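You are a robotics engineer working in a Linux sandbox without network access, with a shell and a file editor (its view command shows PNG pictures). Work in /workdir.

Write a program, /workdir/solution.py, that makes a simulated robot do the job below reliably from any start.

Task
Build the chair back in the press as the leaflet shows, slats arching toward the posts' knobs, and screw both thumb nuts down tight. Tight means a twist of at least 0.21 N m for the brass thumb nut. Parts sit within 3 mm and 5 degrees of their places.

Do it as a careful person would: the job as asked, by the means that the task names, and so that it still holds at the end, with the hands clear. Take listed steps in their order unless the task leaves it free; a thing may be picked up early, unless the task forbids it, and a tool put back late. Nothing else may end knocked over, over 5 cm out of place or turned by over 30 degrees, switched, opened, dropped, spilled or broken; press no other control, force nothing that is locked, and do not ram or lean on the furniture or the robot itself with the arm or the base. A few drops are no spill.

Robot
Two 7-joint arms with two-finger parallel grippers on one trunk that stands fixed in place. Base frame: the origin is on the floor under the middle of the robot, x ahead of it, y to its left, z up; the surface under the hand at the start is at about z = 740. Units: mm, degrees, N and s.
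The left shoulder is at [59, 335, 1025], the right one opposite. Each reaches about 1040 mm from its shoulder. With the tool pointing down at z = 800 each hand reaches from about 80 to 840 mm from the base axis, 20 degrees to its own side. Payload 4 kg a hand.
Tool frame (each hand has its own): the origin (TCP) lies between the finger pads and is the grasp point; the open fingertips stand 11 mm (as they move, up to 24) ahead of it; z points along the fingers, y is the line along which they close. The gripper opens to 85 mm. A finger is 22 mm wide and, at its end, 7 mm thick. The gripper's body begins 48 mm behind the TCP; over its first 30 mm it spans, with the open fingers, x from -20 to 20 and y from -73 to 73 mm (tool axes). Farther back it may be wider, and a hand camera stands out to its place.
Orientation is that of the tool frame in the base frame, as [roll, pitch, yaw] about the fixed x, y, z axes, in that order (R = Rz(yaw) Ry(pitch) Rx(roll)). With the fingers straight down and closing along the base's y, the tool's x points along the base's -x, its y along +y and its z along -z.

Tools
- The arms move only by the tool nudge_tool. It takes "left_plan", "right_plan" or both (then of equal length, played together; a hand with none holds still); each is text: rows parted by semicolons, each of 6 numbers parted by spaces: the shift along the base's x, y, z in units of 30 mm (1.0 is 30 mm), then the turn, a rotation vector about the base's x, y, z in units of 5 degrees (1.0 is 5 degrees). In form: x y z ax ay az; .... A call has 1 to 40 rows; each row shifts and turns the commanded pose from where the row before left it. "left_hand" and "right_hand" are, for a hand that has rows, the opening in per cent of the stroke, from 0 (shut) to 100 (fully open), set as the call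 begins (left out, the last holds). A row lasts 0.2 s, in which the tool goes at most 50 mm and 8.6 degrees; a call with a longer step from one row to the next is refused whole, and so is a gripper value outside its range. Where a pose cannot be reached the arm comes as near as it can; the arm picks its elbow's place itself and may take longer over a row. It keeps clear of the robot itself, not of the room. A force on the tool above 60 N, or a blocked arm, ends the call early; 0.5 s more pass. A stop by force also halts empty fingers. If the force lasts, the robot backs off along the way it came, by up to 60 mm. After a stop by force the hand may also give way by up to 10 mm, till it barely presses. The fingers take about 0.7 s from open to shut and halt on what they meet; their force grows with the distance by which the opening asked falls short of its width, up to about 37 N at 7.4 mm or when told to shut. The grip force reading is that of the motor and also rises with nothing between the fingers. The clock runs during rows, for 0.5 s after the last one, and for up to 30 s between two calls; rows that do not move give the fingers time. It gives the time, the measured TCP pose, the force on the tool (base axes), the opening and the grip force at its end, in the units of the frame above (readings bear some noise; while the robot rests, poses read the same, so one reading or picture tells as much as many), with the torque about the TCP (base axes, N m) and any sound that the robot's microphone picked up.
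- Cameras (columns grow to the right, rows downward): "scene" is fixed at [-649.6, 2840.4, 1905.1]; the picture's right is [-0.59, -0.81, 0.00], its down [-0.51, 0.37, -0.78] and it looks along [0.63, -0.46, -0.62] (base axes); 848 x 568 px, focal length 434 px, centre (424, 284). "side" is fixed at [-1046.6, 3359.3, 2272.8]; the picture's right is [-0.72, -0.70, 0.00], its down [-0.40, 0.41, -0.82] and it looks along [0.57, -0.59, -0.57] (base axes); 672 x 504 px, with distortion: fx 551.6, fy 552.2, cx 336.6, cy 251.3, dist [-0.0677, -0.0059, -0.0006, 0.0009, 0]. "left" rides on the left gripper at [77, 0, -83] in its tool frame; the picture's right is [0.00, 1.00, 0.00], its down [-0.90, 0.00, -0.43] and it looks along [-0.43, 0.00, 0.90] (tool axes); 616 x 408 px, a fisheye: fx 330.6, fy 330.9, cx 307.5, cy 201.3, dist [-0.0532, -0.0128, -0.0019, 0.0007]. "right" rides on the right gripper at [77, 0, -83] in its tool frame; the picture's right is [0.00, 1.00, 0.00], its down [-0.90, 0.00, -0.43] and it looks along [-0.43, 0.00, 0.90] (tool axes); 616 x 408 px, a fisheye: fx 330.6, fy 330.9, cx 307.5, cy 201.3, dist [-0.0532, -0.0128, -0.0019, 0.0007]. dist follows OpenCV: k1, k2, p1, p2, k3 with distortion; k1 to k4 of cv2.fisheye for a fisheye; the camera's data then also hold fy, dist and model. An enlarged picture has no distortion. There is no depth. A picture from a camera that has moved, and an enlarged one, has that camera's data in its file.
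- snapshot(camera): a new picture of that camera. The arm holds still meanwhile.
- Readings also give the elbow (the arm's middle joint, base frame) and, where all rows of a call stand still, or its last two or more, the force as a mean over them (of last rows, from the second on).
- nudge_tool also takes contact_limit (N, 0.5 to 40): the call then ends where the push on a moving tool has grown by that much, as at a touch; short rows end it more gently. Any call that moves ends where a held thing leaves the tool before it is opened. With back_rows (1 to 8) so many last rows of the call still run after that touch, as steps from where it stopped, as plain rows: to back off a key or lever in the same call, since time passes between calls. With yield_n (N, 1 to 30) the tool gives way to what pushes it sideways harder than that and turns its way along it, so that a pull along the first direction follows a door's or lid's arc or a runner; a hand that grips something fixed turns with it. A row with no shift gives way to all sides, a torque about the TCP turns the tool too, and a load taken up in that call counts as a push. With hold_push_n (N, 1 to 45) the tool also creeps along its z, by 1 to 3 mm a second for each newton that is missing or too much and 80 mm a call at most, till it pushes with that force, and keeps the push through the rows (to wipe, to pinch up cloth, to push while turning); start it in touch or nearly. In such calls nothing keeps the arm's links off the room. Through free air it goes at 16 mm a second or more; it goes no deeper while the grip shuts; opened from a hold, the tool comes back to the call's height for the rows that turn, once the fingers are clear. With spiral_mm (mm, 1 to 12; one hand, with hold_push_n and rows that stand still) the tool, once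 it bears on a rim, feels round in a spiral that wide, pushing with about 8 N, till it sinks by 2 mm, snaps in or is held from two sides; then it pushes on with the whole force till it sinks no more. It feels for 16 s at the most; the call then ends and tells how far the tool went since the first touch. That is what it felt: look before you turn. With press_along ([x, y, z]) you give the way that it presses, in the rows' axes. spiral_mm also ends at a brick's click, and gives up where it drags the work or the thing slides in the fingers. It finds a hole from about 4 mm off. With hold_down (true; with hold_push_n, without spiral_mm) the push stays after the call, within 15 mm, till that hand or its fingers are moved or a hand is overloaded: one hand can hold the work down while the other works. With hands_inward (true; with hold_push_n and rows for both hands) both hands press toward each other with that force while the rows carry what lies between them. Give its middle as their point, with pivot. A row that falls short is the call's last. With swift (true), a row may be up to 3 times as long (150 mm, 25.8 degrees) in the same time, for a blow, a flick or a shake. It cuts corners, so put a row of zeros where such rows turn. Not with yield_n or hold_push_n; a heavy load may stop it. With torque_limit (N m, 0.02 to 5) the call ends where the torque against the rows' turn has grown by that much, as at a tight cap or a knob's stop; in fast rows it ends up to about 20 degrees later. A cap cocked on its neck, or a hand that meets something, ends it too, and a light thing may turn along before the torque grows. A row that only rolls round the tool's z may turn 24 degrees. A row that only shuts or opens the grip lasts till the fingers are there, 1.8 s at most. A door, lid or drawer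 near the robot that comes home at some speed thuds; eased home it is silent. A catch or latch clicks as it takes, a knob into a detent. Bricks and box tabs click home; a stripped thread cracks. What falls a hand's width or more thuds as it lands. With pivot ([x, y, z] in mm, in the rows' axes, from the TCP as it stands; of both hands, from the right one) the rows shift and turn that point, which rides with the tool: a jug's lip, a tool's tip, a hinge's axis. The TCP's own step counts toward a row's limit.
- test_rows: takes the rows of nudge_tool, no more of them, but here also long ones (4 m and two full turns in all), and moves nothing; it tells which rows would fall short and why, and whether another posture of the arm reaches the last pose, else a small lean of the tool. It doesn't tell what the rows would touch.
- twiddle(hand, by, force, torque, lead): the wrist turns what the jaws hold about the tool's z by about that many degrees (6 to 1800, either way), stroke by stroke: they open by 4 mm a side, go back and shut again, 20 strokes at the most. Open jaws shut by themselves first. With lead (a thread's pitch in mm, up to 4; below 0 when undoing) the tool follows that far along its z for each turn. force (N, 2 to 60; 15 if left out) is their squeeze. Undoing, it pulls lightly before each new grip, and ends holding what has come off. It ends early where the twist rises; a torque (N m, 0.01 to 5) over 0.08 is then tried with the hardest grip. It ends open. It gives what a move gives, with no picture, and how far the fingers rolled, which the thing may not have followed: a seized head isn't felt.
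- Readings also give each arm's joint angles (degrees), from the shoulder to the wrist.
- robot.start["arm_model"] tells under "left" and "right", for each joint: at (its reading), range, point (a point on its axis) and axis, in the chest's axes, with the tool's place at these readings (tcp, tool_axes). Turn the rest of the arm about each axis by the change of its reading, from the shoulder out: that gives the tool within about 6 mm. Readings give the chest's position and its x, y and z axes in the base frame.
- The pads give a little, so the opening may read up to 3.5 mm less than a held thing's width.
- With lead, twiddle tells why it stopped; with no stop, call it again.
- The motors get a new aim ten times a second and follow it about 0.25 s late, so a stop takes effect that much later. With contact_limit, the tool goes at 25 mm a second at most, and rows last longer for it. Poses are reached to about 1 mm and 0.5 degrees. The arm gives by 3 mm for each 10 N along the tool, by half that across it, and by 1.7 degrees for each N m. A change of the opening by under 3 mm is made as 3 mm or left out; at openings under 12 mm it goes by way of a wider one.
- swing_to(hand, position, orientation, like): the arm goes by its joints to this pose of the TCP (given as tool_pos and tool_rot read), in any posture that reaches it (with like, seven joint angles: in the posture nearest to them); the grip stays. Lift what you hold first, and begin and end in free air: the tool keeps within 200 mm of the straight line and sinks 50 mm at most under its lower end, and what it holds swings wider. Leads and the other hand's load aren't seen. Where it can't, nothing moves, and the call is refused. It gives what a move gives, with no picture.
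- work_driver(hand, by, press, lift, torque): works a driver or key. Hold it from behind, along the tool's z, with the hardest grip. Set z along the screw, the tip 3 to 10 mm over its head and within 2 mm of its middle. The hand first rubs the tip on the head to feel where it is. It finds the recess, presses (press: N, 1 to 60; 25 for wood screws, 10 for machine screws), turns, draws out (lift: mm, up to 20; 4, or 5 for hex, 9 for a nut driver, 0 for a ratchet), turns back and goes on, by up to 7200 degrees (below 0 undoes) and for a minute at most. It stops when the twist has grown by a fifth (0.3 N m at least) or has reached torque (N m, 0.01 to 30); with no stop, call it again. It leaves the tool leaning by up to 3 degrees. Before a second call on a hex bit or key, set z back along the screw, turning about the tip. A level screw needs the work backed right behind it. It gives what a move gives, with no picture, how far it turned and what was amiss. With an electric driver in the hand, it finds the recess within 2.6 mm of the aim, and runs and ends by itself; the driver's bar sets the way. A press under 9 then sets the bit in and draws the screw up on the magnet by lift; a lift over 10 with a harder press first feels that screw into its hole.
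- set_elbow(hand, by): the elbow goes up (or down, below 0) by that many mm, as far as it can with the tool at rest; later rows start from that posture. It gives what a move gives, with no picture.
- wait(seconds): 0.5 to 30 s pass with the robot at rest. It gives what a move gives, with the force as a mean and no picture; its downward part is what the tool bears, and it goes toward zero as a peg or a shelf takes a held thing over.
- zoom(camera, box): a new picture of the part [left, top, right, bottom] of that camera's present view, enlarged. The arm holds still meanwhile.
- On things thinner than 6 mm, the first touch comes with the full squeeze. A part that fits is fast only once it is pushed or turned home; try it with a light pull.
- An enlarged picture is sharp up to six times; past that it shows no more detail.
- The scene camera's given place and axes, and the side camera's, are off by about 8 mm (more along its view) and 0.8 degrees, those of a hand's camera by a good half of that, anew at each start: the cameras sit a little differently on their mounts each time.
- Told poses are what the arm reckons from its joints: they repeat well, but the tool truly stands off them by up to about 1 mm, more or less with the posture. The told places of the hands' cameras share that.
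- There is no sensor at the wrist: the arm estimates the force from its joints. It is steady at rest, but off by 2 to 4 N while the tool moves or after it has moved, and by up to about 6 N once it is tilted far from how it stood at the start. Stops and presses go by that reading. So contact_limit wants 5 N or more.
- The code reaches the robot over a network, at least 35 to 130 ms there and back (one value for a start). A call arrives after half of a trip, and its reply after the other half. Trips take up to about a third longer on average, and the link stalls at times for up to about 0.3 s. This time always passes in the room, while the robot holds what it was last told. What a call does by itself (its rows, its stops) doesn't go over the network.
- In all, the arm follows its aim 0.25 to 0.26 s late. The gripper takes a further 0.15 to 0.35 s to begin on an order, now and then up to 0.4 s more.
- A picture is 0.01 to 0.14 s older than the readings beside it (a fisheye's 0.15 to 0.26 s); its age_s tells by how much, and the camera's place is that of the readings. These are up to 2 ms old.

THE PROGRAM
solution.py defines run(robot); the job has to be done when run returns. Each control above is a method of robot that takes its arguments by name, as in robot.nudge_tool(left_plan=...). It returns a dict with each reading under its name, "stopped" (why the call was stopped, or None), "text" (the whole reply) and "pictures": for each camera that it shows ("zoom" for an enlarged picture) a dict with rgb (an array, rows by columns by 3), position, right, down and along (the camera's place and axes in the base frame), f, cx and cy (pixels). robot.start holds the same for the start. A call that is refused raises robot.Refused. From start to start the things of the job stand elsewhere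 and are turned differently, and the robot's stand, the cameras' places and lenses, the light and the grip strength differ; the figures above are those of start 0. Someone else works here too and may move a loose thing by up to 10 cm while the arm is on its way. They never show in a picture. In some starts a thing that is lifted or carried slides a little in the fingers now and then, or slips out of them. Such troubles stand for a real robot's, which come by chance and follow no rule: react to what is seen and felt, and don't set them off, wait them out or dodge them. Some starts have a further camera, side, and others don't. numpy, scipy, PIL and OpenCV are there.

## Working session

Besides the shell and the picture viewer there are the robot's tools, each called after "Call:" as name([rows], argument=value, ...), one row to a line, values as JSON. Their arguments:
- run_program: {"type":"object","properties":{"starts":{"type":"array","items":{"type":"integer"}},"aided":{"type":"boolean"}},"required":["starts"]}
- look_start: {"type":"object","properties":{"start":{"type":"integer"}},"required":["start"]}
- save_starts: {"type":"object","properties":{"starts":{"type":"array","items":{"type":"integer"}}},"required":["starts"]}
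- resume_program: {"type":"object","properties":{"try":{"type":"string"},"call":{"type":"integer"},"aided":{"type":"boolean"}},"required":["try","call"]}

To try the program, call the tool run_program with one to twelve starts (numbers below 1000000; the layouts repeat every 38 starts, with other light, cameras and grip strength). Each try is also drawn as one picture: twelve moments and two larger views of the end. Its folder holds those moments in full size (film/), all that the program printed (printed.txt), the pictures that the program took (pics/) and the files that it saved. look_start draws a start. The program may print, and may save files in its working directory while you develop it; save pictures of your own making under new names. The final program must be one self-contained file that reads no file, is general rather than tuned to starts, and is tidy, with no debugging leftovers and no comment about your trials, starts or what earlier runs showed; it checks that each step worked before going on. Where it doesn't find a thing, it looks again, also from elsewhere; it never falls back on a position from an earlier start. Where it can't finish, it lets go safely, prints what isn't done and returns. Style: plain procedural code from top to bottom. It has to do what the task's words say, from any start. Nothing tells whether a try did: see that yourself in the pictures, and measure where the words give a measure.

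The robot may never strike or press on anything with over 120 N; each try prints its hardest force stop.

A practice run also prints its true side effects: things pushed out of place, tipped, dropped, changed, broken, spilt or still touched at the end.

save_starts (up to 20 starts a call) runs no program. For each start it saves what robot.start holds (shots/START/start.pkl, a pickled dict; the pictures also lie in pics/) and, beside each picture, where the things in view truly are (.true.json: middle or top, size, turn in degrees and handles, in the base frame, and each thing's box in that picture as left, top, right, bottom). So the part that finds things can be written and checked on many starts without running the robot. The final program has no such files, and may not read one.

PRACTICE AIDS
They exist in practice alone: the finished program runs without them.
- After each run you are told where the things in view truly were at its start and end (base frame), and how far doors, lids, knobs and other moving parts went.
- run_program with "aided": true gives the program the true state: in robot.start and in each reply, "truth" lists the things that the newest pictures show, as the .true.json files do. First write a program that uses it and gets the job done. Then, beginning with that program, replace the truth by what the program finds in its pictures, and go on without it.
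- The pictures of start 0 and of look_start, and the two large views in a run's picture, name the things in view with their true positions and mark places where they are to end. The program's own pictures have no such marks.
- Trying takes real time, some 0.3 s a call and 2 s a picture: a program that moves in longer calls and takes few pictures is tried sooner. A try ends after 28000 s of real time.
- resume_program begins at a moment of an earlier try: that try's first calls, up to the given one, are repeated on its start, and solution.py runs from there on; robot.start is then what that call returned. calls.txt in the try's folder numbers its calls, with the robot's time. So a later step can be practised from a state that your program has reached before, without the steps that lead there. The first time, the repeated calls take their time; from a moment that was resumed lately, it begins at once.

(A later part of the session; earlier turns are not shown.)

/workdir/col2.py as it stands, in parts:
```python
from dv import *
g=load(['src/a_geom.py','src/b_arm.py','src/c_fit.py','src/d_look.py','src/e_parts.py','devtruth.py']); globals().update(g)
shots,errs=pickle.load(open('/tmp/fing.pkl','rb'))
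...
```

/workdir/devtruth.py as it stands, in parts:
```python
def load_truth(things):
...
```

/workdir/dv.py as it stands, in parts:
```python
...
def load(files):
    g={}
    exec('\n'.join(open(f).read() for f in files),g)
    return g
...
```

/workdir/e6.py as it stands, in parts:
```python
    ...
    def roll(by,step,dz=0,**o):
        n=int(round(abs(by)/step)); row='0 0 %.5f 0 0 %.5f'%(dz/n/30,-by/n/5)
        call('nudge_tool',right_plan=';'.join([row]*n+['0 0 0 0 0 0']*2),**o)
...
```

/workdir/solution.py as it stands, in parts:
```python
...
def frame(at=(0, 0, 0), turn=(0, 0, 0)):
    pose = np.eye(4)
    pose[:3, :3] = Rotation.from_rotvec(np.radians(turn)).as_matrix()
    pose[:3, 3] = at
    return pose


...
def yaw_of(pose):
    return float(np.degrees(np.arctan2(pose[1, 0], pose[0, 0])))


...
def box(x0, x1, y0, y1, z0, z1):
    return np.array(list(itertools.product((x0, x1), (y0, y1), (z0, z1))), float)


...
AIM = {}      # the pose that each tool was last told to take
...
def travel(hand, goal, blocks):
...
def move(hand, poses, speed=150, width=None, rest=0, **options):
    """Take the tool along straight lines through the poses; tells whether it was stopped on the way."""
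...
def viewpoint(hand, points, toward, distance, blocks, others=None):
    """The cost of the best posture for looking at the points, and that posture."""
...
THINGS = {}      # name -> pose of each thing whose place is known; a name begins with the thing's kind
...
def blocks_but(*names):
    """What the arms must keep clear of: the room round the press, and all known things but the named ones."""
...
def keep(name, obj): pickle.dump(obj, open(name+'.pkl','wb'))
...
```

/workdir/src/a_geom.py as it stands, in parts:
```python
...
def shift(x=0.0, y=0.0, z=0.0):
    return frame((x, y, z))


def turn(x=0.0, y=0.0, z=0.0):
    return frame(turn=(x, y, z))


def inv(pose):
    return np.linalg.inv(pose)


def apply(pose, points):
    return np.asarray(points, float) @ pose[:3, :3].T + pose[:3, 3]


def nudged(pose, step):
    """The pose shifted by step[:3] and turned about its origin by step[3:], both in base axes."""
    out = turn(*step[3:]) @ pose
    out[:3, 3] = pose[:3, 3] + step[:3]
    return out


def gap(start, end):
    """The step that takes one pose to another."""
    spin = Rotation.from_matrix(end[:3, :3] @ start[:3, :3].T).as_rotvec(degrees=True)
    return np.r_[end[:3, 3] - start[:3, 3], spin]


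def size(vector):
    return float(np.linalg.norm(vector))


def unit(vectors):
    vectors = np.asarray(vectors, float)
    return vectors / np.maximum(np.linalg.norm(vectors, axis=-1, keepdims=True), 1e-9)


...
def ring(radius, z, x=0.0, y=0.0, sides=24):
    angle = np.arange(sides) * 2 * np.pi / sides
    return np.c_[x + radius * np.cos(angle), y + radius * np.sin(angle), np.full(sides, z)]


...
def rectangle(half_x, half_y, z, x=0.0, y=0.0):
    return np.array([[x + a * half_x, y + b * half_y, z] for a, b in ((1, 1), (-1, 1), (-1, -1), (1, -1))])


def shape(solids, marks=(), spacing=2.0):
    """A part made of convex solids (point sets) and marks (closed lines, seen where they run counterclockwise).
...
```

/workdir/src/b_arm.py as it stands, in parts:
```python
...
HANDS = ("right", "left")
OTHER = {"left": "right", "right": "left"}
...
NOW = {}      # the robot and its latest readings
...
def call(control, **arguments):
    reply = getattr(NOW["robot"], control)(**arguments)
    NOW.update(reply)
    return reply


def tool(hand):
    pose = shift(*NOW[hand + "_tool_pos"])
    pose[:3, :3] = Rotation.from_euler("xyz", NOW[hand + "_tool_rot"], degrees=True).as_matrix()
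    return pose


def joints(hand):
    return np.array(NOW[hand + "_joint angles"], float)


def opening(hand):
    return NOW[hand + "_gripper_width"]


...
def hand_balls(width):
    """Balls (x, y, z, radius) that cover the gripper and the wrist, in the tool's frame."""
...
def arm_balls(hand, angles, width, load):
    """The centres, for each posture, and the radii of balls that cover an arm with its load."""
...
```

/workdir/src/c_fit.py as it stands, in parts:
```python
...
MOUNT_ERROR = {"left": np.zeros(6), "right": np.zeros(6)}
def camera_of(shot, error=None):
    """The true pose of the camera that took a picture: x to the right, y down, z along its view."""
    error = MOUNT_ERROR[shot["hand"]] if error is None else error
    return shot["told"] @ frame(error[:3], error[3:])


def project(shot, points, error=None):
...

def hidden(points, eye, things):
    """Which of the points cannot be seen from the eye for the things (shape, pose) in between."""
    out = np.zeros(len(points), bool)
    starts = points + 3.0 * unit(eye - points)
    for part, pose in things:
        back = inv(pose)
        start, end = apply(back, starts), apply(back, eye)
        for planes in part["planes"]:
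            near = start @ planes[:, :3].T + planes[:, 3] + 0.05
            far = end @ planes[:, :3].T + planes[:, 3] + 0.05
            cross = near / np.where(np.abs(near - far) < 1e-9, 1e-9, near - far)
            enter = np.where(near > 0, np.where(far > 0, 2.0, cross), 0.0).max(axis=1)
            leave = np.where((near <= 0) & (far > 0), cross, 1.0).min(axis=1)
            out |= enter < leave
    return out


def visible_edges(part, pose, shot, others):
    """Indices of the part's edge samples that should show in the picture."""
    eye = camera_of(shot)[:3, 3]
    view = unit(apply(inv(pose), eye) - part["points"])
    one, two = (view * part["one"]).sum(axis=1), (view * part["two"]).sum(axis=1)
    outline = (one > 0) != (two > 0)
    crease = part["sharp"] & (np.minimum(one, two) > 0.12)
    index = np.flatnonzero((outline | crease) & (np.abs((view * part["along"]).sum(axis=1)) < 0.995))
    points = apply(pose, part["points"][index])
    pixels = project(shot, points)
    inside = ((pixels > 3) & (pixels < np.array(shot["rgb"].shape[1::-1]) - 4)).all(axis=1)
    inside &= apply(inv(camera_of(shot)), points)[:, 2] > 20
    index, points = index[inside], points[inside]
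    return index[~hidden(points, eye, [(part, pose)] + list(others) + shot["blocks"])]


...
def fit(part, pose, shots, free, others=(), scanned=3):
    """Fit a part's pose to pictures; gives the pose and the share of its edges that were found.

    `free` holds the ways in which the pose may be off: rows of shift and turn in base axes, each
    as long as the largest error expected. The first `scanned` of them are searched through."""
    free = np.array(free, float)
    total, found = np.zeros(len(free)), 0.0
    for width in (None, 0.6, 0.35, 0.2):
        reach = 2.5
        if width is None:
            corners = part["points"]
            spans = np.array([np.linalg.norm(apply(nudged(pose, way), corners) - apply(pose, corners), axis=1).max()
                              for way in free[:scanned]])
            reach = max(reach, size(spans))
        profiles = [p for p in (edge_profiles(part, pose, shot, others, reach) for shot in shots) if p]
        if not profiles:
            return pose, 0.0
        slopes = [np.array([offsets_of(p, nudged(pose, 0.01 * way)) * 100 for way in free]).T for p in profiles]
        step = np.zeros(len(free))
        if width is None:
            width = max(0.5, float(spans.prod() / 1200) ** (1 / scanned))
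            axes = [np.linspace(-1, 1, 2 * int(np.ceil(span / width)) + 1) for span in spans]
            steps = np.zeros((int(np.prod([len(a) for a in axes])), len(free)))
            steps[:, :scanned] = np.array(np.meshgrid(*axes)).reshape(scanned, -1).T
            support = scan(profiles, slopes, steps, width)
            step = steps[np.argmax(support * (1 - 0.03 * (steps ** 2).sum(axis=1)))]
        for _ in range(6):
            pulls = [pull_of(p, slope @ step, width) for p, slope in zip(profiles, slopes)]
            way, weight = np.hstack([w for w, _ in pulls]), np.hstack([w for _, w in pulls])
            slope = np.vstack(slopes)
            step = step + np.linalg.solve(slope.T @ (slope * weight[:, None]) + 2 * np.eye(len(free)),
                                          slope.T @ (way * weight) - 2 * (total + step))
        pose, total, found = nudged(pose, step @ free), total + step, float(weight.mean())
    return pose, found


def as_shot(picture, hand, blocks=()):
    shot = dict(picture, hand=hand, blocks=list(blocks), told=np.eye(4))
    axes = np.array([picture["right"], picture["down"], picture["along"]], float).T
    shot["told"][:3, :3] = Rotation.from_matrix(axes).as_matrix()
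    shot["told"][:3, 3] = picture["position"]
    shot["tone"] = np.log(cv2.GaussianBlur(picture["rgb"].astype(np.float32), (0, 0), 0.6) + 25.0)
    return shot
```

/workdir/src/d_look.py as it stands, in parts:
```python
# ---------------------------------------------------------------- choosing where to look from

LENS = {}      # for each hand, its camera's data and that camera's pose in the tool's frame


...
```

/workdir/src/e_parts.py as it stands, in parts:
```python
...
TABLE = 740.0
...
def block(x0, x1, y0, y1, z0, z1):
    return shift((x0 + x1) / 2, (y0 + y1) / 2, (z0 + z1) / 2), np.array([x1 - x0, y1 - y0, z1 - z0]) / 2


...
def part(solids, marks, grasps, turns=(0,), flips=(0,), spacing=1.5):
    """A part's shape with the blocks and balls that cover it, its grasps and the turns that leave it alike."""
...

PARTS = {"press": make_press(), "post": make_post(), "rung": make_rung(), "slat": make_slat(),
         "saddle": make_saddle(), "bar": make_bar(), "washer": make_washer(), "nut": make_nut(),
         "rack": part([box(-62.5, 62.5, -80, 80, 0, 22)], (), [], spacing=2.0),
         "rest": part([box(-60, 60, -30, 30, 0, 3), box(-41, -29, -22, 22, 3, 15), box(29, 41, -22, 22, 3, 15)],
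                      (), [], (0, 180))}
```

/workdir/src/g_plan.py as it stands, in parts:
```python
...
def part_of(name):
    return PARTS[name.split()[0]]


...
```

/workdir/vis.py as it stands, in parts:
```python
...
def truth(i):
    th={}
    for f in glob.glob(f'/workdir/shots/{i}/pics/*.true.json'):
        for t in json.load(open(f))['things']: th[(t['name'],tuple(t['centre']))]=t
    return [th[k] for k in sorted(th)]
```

```bash
cd /workdir && python3 - <<'E'
s=open('src/c_fit.py').read()
s=s.replace('''def visible_edges(''','''def behind(points, eye, balls):
    """Which of the points lie behind any of the balls (x, y, z, radius), seen from the eye."""
    ahead = unit(points - eye) @ (balls[:, :3] - eye).T
    passed = ((balls[:, :3] - eye) ** 2).sum(axis=1) - ahead ** 2 < balls[:, 3] ** 2
    return (passed & (ahead > 0) & (ahead < np.linalg.norm(points - eye, axis=1)[:, None])).any(axis=1)


def visible_edges(''')
s=s.replace('''    inside = ((pixels > 3) & (pixels < np.array(shot["rgb"].shape[1::-1]) - 4)).all(axis=1)
    inside &= apply(inv(camera_of(shot)), points)[:, 2] > 20
    index, points = index[inside], points[inside]
    return index[~hidden(points, eye, [(part, pose)] + list(others) + shot["blocks"])]''','''    clear = in_picture(shot, points) & ~behind(points, eye, shot["arms"])
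    return index[clear][~hidden(points[clear], eye, [(part, pose)] + list(others))]''')
s=s.replace('''    points = apply(pose, part["points"][index])
    pixels = project(shot, points)
    clear =''','''    points = apply(pose, part["points"][index])
    clear =''')
s=s.replace('''def hidden(''','''def in_picture(shot, points):
    pixels, ahead = project(shot, points), unit(apply(inv(camera_of(shot)), points))[..., 2]
    return ((pixels > 3) & (pixels < np.array(shot["size"]) - 4)).all(axis=-1) & (ahead > 0.55)


def hidden(''')
s=s.replace('gives the pose and the share of its edges that were found','gives the pose and how well each sample of its edges was found')
s=s.replace('total, found = np.zeros(len(free)), 0.0','total = np.zeros(len(free))')
s=s.replace('return pose, 0.0','return pose, np.zeros(1)')
s=s.replace('''        pose, total, found = nudged(pose, step @ free), total + step, float(weight.mean())
    return pose, found''','''        pose, total = nudged(pose, step @ free), total + step
    return pose, weight''')
s=s[:s.index('def as_shot')].rstrip()+'\n'
open('src/c_fit.py','w').write(s)

s=open('src/d_look.py').read()
s=s.replace('''# ---------------------------------------------------------------- choosing where to look from

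LENS = {}      # for each hand, its camera's data and that camera's pose in the tool's frame
''','''# ---------------------------------------------------------------- taking pictures

LENS = {}      # for each hand, its camera's data and that camera's pose in the tool's frame


def arms_in_view(hand):
    """Balls that cover what a hand's camera may see of the robot."""
    balls = hand_balls(opening(hand))
    balls = balls[(balls[:, 2] > -95) & (balls[:, 0] < 50)]
    other = OTHER[hand]
    centres, radii = arm_balls(other, joints(other), opening(other), np.zeros((0, 4)))
    return np.vstack([np.c_[apply(tool(hand), balls[:, :3]), balls[:, 3]], np.c_[centres[0], radii]])


def as_shot(picture, hand):
    told = shift(*picture["position"])
    told[:3, :3] = Rotation.from_matrix(np.array([picture["right"], picture["down"], picture["along"]]).T).as_matrix()
    tone = np.log(cv2.GaussianBlur(picture["rgb"].astype(np.float32), (0, 0), 0.6) + 25.0)
    return dict(picture, hand=hand, told=told, tone=tone, size=tone.shape[1::-1], tool=tool(hand),
                arms=arms_in_view(hand))


def planned_shot(hand, pose):
    """The picture that a hand's camera would take with the tool at the pose, without its pixels."""
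    return dict(LENS[hand], told=pose @ LENS[hand]["mount"], arms=arms_in_view(hand))


def look(hand, points=None, margin=6.0):
    """A new picture: enlarged round the points with a margin (mm), or whole if they aren't in view."""
    whole = planned_shot(hand, tool(hand))
    points = np.zeros((0, 3)) if points is None else points[in_picture(whole, points)]
    if len(points):
        pixels = project(whole, points)
        nearest = np.linalg.norm(points - whole["told"][:3, 3], axis=1).min()
        half = max(np.ptp(pixels, axis=0).max() / 2 + margin * whole["f"] / nearest, 40)
        if half < 198:
            middle = np.clip((pixels.min(axis=0) + pixels.max(axis=0)) / 2, half, np.array(whole["size"]) - 1 - half)
            reply = call("zoom", camera=hand, box=[int(v) for v in np.r_[middle - half, middle + half]])
            return as_shot(reply["pictures"]["zoom"], hand)
    return as_shot(call("snapshot", camera=hand)["pictures"][hand], hand)
''')
open('src/d_look.py','w').write(s)
E
cat > src/f_find.py <<'E'
# ---------------------------------------------------------------- spotting things on the table

CELL = 2.5
PALE, RUDDY = np.float32([1.6, 0, -1]), np.float32([3, -2.4, -0.6])      # mixes of tones in which things stand out
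OUTLINES = {      # middle, half length, half width, the heights of the rim, the mix, the step in yaw
    "press": (0, 39.5, 269.5, (0, 19.6), RUDDY, 1.0), "rack": (0, 62.5, 80, (0, 22), RUDDY, 4.0),
    "bar": (0, 260, 15, (0, 20), PALE, 1.0), "post": (0, 190, 14, (4, 24), PALE, 1.25),
    "rest": (0, 60, 30, (0, 3), PALE, 5.0), "saddle": (0, 14, 25, (4, 24), RUDDY, 10.0),
    "nut": (0, 15.8, 15.8, (0, 15), PALE, 180.0)}


def covered(shot, grid, solids):
    """Which cells of a level grid lie behind any of the solids (point sets)."""
    eye, mask = camera_of(shot)[:3, 3], np.zeros(grid.shape[:2], np.uint8)
    for points in solids:
        drop = eye[2] - points[:, 2:]
        if drop.max() > 5:
            cast = eye + (points - eye) * (eye[2] - grid[0, 0, 2]) / np.maximum(drop, 5)
            cells = np.clip((cast - grid[0, 0])[:, 1::-1] / CELL, -20000, 20000).round().astype(np.int32)
            cv2.fillConvexPoly(mask, cv2.convexHull(cells), 1)
    return mask > 0


def rim_maps(kind, shots, low, high, known):
    """For 24 directions, how much each place looks like the rim of a thing whose side faces that way."""
    heights, mix = OUTLINES[kind][3:5]
    xs, ys = (np.arange(a, b, CELL) for a, b in zip(low, high))
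    level = np.stack(np.meshgrid(xs, ys, [TABLE], indexing="ij"), axis=-1)[:, :, 0]
    ways = ring(1, 0)[:, :2].astype(np.float32)
    total, weight = np.full((24, len(xs), len(ys)), 0.03, np.float32), np.full((24, len(xs), len(ys)), 0.1, np.float32)
    solids = [apply(pose, points) for part, pose in known for points in part["solids"]]
    corners = unit([p for p in itertools.product((-1, 0, 1), repeat=3) if any(p)])
    for shot in shots:
        toward = (camera_of(shot)[:3, 3] - level).astype(np.float32)
        sharpness = np.minimum(1, 2e-3 * shot["f"] ** 2 * toward[..., 2] * 450 / np.linalg.norm(toward, axis=2) ** 3)
        views = []
        for grid in (level + (0, 0, z) for z in heights):
            pixels = project(shot, grid).astype(np.float32)
            view = cv2.remap(shot["tone"] @ mix, pixels[..., 0], pixels[..., 1], cv2.INTER_LINEAR)
            slope = np.stack(np.gradient(cv2.GaussianBlur(view, (0, 0), 0.8)), axis=-1)
            blind = covered(shot, grid, solids + [ball[:3] + (ball[3] + 2) * corners for ball in shot["arms"]])
            views.append((slope, (slope ** 2).sum(axis=2), sharpness * (in_picture(shot, grid) & ~blind)))
        for k, way in enumerate(ways):
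            facing = toward[..., :2] @ way > 0
            for (slope, steep, seen), side in zip(views, (facing, ~facing)):
                fall = np.maximum(0, -(slope @ way)) ** 2
                total[k] += seen * side * fall / (3 * steep - 2 * fall + 0.035 ** 2)
                weight[k] += seen * side
    return total / weight


def spot(kind, shots, low, high, known, count):
    """The likeliest places (score, pose) of a thing of this kind on the table between two corners."""
    _, half_x, half_y, _, _, step = OUTLINES[kind]
    maps = rim_maps(kind, shots, low, high, known)
    if kind == "nut":
        sides = [[(half_x * p[:2], 15 * (6 * side + k)) for k, p in enumerate(ring(1, 0)[6 * side:6 * side + 6])]
                 for side in range(4)]
    else:
        corners = rectangle(half_x, half_y, 0)[:, :2]
        sides = [[(a + (b - a) * share, 90 * side) for share in np.linspace(0.2 / n ** 0.5, 1 - 0.2 / n ** 0.5, n)]
                 for side, (a, b) in enumerate(zip(np.roll(corners, 1, axis=0), corners))
                 for n in [int(np.clip(size(b - a) / 10, 4, 16))]]
    pad, (rows, columns) = int(np.hypot(half_x, half_y) / CELL) + 2, maps.shape[1:]
    maps = np.pad(maps, ((0, 0), (pad, pad), (pad, pad)), constant_values=0.1)
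    best, yaws = np.zeros((2, rows, columns), np.float32)
    for yaw in np.arange(-90, 90, step):
        spin, score = turn(z=yaw)[:2, :2], 1.0
        for side in sides:
            total = np.zeros((rows, columns), np.float32)
            for point, facing in side:
                row, column = np.round(spin @ point / CELL).astype(int) + pad
                total += maps[round((facing + yaw) / 15) % 24, row:row + rows, column:column + columns]
            score = score * (total / len(side) + 0.05) ** (len(side) ** 0.5 / sum(len(s) ** 0.5 for s in sides))
        yaws[score > best], best = yaw, np.maximum(best, score)
    places = []
    for _ in range(count):
        row, column = np.unravel_index(np.argmax(best), best.shape)
        places.append((float(best[row, column]),
                       shift(low[0] + row * CELL, low[1] + column * CELL, TABLE) @ turn(z=yaws[row, column])))
        cv2.circle(best, (int(column), int(row)), 10, 0.0, -1)
    return places
E
cat > det1.py <<'E'
from dv import *
import time,vis
g=load(['src/a_geom.py','src/b_arm.py','src/c_fit.py','src/d_look.py','src/e_parts.py','src/f_find.py','src/g_plan.py','devtruth.py']); globals().update(g)
np.set_printoptions(precision=2,suppress=True,linewidth=170)
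_,errs=pickle.load(open('/tmp/fing.pkl','rb'))
out={}
for i in range(int(sys.argv[1]),int(sys.argv[2])):
    st=pickle.load(open(f'shots/{i}/start.pkl','rb')); NOW.update(st); T=load_truth(vis.truth(i)); shots=[]
    for k,h in enumerate(HANDS): shots.append(as_shot(st['pictures'][h],h)); MOUNT_ERROR[h]=errs[2*i+k]
    t=time.time(); c=spot('press',shots,(280,-600),(950,560),[],3); P=c[0][1]
    P,f=fit(PARTS['press'],P,shots[:1],[(6,0,0,0,0,0),(0,8,0,0,0,0),(0,0,0,0,0,1.2)])
    line='%d press %.2f %.2f q%.2f %s |'%(i,c[0][0],c[1][0],f.mean(),gap(np.eye(4),P)[[0,1,5]].round(1)); known=[(PARTS['press'],P)]; out[i]=P
    for kind in ('rack','bar','post','rest','saddle','nut'):
        tr=[n for n in T if n.startswith(kind)]
        c=spot(kind,shots,P[:2,3]-(400,500),P[:2,3]+(130,560),known,len(tr)+1)
        line+=' '+kind+' '+' '.join('%.2f%s'%(s,'' if min(size((p[:2,3]-(T[n]@shift(x=-17 if kind=='post' else 0))[:2,3])) for n in tr)<12 else 'X') for s,p in c)
        known+=[(part_of(n),T[n]) for n in T if n.startswith(kind) or (kind=='rack' and n[:4] in('slat','rung'))]
    print(line,'%.1fs'%(time.time()-t),flush=True)
pickle.dump(out,open('/tmp/press%s.pkl'%sys.argv[1],'wb'))
E
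export OMP_NUM_THREADS=1 OPENBLAS_NUM_THREADS=1; python3 det1.py 0 19 > /tmp/o1 & python3 det1.py 19 38 > /tmp/o2; wait; cat /tmp/o1 /tmp/o2
```

```text
0 press 0.81 0.52 q0.60 [603.9  10.6   0.1] | rack 0.65 0.47X bar 0.85 0.54X post 0.71 0.69 0.53X rest 0.67 0.52X saddle 0.72 0.71 0.54X nut 0.81 0.57 0.49X 1.6s
1 press 0.64 0.51 q0.46 [799.4 -41.9   0.8] | rack 0.54 0.43X bar 0.76 0.61X post 0.71 0.65 0.59X rest 0.51 0.46X saddle 0.73 0.68 0.50X nut 0.84 0.62 0.53X 1.5s
2 press 0.76 0.47 q0.47 [702.    7.9   0.1] | rack 0.68 0.55X bar 0.82 0.59X post 0.74 0.73 0.52X rest 0.70 0.52X saddle 0.78 0.75 0.66X nut 0.80 0.74 0.57X 1.5s
3 press 0.78 0.49 q0.47 [698.9  10.5  -0.5] | rack 0.57 0.40X bar 0.86 0.60X post 0.77 0.77 0.56X rest 0.68 0.50X saddle 0.76 0.75 0.59X nut 0.73 0.61 0.54X 1.5s
4 press 0.71 0.48 q0.55 [753.3 -42.8  -0.4] | rack 0.62 0.44X bar 0.79 0.56X post 0.68 0.67 0.52X rest 0.61 0.51X saddle 0.71 0.52X 0.51X nut 0.79 0.70 0.49X 1.5s
5 press 0.52 0.49 q0.47 [711.6 -36.4  -0.5] | rack 0.45X 0.40X bar 0.64 0.55X post 0.65 0.58 0.48X rest 0.48X 0.48 saddle 0.74 0.69 0.54X nut 0.55 0.48X 0.46X 1.5s
6 press 0.79 0.51 q0.45 [650.3 -43.1  -0.5] | rack 0.57 0.44X bar 0.80 0.66X post 0.70 0.67 0.52X rest 0.65 0.54X saddle 0.76 0.72 0.55X nut 0.78 0.74 0.48X 1.5s
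7 press 0.61 0.48 q0.40 [747.9   7.5   0. ] | rack 0.55 0.43X bar 0.58 0.45X post 0.55 0.48X 0.47 rest 0.48 0.47X saddle 0.67 0.63 0.48X nut 0.73 0.45 0.44X 1.5s
8 press 0.77 0.46 q0.50 [609.  -91.2   0.1] | rack 0.64 0.42X bar 0.77 0.54X post 0.73 0.66 0.54X rest 0.61 0.53X saddle 0.63X 0.62 0.54X nut 0.72 0.68 0.48X 1.5s
9 press 0.68 0.48 q0.46 [654.5 -39.2  -0.2] | rack 0.51 0.44X bar 0.83 0.66X post 0.77 0.69 0.54X rest 0.72 0.52X saddle 0.76 0.74 0.54X nut 0.79 0.78 0.55X 1.5s
10 press 0.78 0.49 q0.51 [650.3  14.   -0.1] | rack 0.64 0.47X bar 0.79 0.59X post 0.77 0.75 0.54X rest 0.70 0.50X saddle 0.72 0.68 0.57X nut 0.70 0.62 0.58X 1.5s
11 press 0.76 0.49 q0.53 [753.5   7.7  -0.3] | rack 0.65 0.46X bar 0.83 0.70X post 0.75 0.74 0.53X rest 0.70 0.52X saddle 0.76 0.72 0.67X nut 0.91 0.83 0.52X 1.5s
12 press 0.79 0.52 q0.55 [649.4 -39.2   0.1] | rack 0.55 0.52X bar 0.79 0.61X post 0.74 0.69 0.57X rest 0.72 0.51X saddle 0.77 0.76 0.53X nut 0.77 0.66 0.54X 1.5s
13 press 0.77 0.53 q0.51 [604.3 -44.8  -0.5] | rack 0.55 0.46X bar 0.73 0.50X post 0.62 0.54 0.51X rest 0.70 0.52X saddle 0.72 0.67 0.53X nut 0.65 0.65 0.53X 1.5s
14 press 0.74 0.48 q0.50 [701.    8.   -0.3] | rack 0.65 0.51X bar 0.81 0.56X post 0.72 0.71 0.53X rest 0.53 0.49X saddle 0.72 0.65 0.54X nut 0.77 0.72 0.52X 1.5s
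15 press 0.69 0.48 q0.53 [752.6 -38.1  -0.5] | rack 0.56 0.42X bar 0.80 0.59X post 0.67 0.66 0.56X rest 0.54 0.48X saddle 0.70 0.65 0.53X nut 0.73 0.56 0.50X 1.5s
16 press 0.76 0.51 q0.46 [595.7 -34.7   0.6] | rack 0.56 0.41X bar 0.85 0.67X post 0.74 0.71 0.55X rest 0.68 0.52X saddle 0.69 0.67 0.53X nut 0.81 0.78 0.53X 1.6s
17 press 0.74 0.52 q0.51 [603.3 -38.9  -0.1] | rack 0.64 0.43X bar 0.89 0.60X post 0.77 0.72 0.56X rest 0.82 0.54X saddle 0.69 0.64 0.55X nut 0.82 0.62 0.56X 1.5s
18 press 0.71 0.45 q0.54 [754.5 -93.5  -0.1] | rack 0.56 0.45X bar 0.74 0.61X post 0.70 0.69 0.51X rest 0.57 0.48X saddle 0.73 0.57 0.53X nut 0.73 0.61 0.47X 1.5s
19 press 0.81 0.54 q0.51 [600.6   9.6  -0.2] | rack 0.64 0.41X bar 0.87 0.69X post 0.73 0.68 0.56X rest 0.81 0.53X saddle 0.77 0.71 0.55X nut 0.84 0.84 0.63X 1.6s
20 press 0.73 0.51 q0.56 [749.5   9.3   0.7] | rack 0.57 0.45X bar 0.65 0.51X post 0.63 0.61 0.52X rest 0.49X 0.48X saddle 0.53X 0.53 0.52 nut 0.62 0.50X 0.50 1.5s
21 press 0.57 0.44 q0.48 [705.4   6.8  -0.2] | rack 0.60 0.40X bar 0.71 0.49X post 0.64 0.56 0.51X rest 0.64 0.51X saddle 0.72 0.56X 0.55X nut 0.82 0.73 0.51X 1.5s
22 press 0.80 0.48 q0.48 [602.1  10.6  -0.5] | rack 0.65 0.58X bar 0.84 0.60X post 0.77 0.77 0.56X rest 0.75 0.54X saddle 0.75 0.70 0.64X nut 0.82 0.79 0.60X 1.5s
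23 press 0.58 0.47 q0.44 [745.4 -99.8   0.3] | rack 0.59 0.49X bar 0.71X 0.57X post 0.73 0.70 0.61X rest 0.52X 0.50 saddle 0.61 0.54 0.54X nut 0.73 0.69 0.51X 1.5s
24 press 0.81 0.53 q0.44 [598.8   4.8  -0.1] | rack 0.64 0.54X bar 0.90 0.58X post 0.79 0.76 0.53X rest 0.79 0.54X saddle 0.78 0.75 0.56X nut 0.88 0.81 0.56X 1.5s
25 press 0.64 0.46 q0.52 [704.8  12.7   0. ] | rack 0.65 0.52X bar 0.62X 0.61 post 0.82 0.76 0.56X rest 0.77 0.50X saddle 0.82 0.54X 0.53X nut 0.83 0.76 0.53X 1.5s
26 press 0.66 0.45 q0.46 [702.4   9.6  -0.7] | rack 0.57 0.56X bar 0.59 0.52X post 0.61 0.61 0.51X rest 0.48X 0.48X saddle 0.72 0.67 0.59X nut 0.60 0.59 0.45X 1.5s
27 press 0.77 0.48 q0.54 [701.5 -40.6  -0. ] | rack 0.57 0.45X bar 0.85 0.58X post 0.78 0.76 0.55X rest 0.64 0.51X saddle 0.78 0.67 0.59X nut 0.77 0.73 0.54X 1.5s
28 press 0.72 0.54 q0.49 [700.6   7.5   0. ] | rack 0.60 0.41X bar 0.83 0.64X post 0.72 0.72 0.53X rest 0.71 0.52X saddle 0.84 0.73 0.52X nut 0.82 0.61 0.51X 1.5s
29 press 0.81 0.54 q0.55 [604.3 -42.1   0.2] | rack 0.66 0.46X bar 0.86 0.58X post 0.77 0.73 0.55X rest 0.72 0.54X saddle 0.74 0.64 0.55X nut 0.74 0.69 0.52X 1.5s
30 press 0.77 0.50 q0.50 [647.9 -42.1  -0.5] | rack 0.70 0.41X bar 0.89 0.57X post 0.76 0.76 0.55X rest 0.80 0.53X saddle 0.71 0.70 0.54X nut 0.75 0.74 0.51X 1.5s
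31 press 0.84 0.54 q0.49 [601.1   6.4   0. ] | rack 0.71 0.44X bar 0.86 0.58X post 0.69 0.64 0.53X rest 0.74 0.54X saddle 0.73 0.72 0.68X nut 0.76 0.67 0.53X 1.5s
32 press 0.74 0.50 q0.53 [650.9 -40.   -0.4] | rack 0.63 0.45X bar 0.82 0.62X post 0.76 0.76 0.53X rest 0.61 0.52X saddle 0.72 0.70 0.53X nut 0.76 0.48X 0.48X 1.5s
33 press 0.72 0.53 q0.45 [700.3 -94.5  -0.3] | rack 0.69 0.51X bar 0.82 0.57X post 0.71 0.70 0.53X rest 0.74 0.53X saddle 0.75 0.73 0.55X nut 0.84 0.76 0.52X 1.5s
34 press 0.79 0.47 q0.43 [701.    5.5  -0.1] | rack 0.67 0.42X bar 0.84 0.57X post 0.74 0.74 0.52X rest 0.79 0.51X saddle 0.72 0.71 0.65X nut 0.84 0.52 0.49X 1.5s
35 press 0.76 0.46 q0.45 [697.5  11.1  -0.2] | rack 0.58 0.44X bar 0.85 0.59X post 0.72 0.71 0.55X rest 0.72 0.50X saddle 0.68 0.64 0.54X nut 0.75 0.57 0.52X 1.5s
36 press 0.79 0.50 q0.49 [651.1   8.2  -0.4] | rack 0.66 0.43X bar 0.86 0.60X post 0.73 0.70 0.55X rest 0.69 0.52X saddle 0.80 0.73 0.56X nut 0.85 0.65 0.58X 1.5s
37 press 0.61 0.51 q0.48 [704.4   8.5  -0.1] | rack 0.61 0.41X bar 0.56 0.52X post 0.60 0.57 0.50X rest 0.50X 0.46X saddle 0.75 0.71 0.56X nut 0.78 0.73 0.54X 1.5s
```

```bash
cd /workdir && python3 - <<'E'
s=open('src/f_find.py').read()
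s=s.replace('''OUTLINES = {      # middle, half length, half width, the heights of the rim, the mix, the step in yaw
    "press": (0, 39.5, 269.5, (0, 19.6), RUDDY, 1.0), "rack": (0, 62.5, 80, (0, 22), RUDDY, 4.0),
    "bar": (0, 260, 15, (0, 20), PALE, 1.0), "post": (0, 190, 14, (4, 24), PALE, 1.25),
    "rest": (0, 60, 30, (0, 3), PALE, 5.0), "saddle": (0, 14, 25, (4, 24), RUDDY, 10.0),
    "nut": (0, 15.8, 15.8, (0, 15), PALE, 180.0)}''','''OUTLINES = {      # half sizes, the heights of the lower and the upper rim, the mix, the step in yaw
    "press": (39.5, 269.5, (0, 19.6), RUDDY, 1.0), "rack": (62.5, 80, (0, 22), RUDDY, 4.0),
    "bar": (260, 15, (0, 20), PALE, 1.0), "post": (190, 14, (4, 24), PALE, 1.25),
    "rest": (60, 30, (0, 3), PALE, 5.0), "saddle": (14, 25, (4, 24), RUDDY, 10.0),
    "nut": (15.8, 15.8, (0, 15), PALE, 180.0)}''')
s=s.replace('OUTLINES[kind][3:5]','OUTLINES[kind][2:4]').replace('_, half_x, half_y, _, _, step','half_x, half_y, _, _, step')
open('src/f_find.py','w').write(s)
s=open('src/e_parts.py').read()
s=s.replace('''PARTS = {''','''def make_fingers():
    """The outlines that a hand's camera sees on the wide open fingers, in the tool's frame."""
    pad = np.array([[-10.9, 42.7, -28.7], [10.9, 42.7, -28.7], [10.9, 42.7, 10.3], [-10.9, 42.7, 10.3]])
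    plate = np.array([[11.4, 43.7, -27.4], [11.4, 49.0, -27.4], [11.4, 49.0, 6.6], [11.4, 43.7, 6.6]])
    return shape([], [pad, plate, pad[::-1] * (1, -1, 1), plate[::-1] * (1, -1, 1)], 1.5)


PARTS = {"fingers": make_fingers(), ''')
open('src/e_parts.py','w').write(s)
E
cat > s1.py <<'E'
SHOTS=[]
def run(robot):
    t0=time.time()
    NOW.update(robot.start, robot=robot)
    shots=[]
    for hand in HANDS:
        AIM[hand]=tool(hand); shot=as_shot(NOW['pictures'][hand],hand) if hand==HANDS[0] else as_shot(robot.start['pictures'][hand],hand)
        LENS[hand]=dict(shot,mount=inv(tool(hand))@shot['told']); shots.append(shot)
        axes=shot['told'][:3,:3].T
        pose,f=fit(PARTS['fingers'],tool(hand),[shot],[np.r_[r*a,0,0,0] for r,a in zip((9,9,13),axes)])
        MOUNT_ERROR[hand][:3]=axes@(tool(hand)-pose)[:3,3]; print(hand,MOUNT_ERROR[hand],f.mean())
    c=spot('press',shots,(280,-600),(950,560),[],2); P=c[0][1]
    if abs(yaw_of(P))>90: P=P@turn(z=180)
    THINGS['press']=P; print(c[0][0],c[1][0],gap(np.eye(4),P))
    def save(s,tag): SHOTS.append(dict({k:v for k,v in s.items() if k!='tone'},tag=tag,truth=NOW.get('truth'),q=joints(s['hand'])))
    for s in shots: save(s,'start')
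    blocks=blocks_but()+[(P@b,h) for b,h in [block(-400,200,-500,600,0,160)]]
    for hand in HANDS:
        for side in (1,-1):
            pts=apply(tool(hand),PARTS['fingers']['points'][PARTS['fingers']['points'][:,1]*side>0]); save(look(hand,pts,4),'finger')
    V=[('right',box(-330,110,-470,-130,0,0),(-.25,.25,1),480),('left',box(-280,40,60,470,0,0),(-.35,-.1,1),480),
       ('right',box(-40,40,-270,60,0,30),(-.5,-.6,1),360),('left',box(-40,40,-60,270,0,30),(-.5,.7,1),360),
       ('right',box(-40,110,-400,200,0,0),(-.2,0,1),480)]
    for hand,pts,toward,d in V:
        t=time.time(); cost,q=viewpoint(hand,apply(P,pts),np.array(toward,float),d,blocks); print('view',hand,cost,time.time()-t)
        if q is None: continue
        try: travel(hand,q,blocks)
        except Trouble as e: print(e); continue
        move(hand,[],rest=1); save(look(hand),'view')
    keep('shots',SHOTS); print('real',time.time()-t0,'clock',NOW['clock'],'t0',t0%10000)
E
cat > mk.py <<'E'
import sys,glob
src=''.join(open(f).read().rstrip()+'\n\n\n' for f in sorted(glob.glob('src/*.py'))+sys.argv[1:])
open('solution.py','w').write(src)
E
python3 mk.py s1.py; python3 -c "import solution"
```

```text
(no output)
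```

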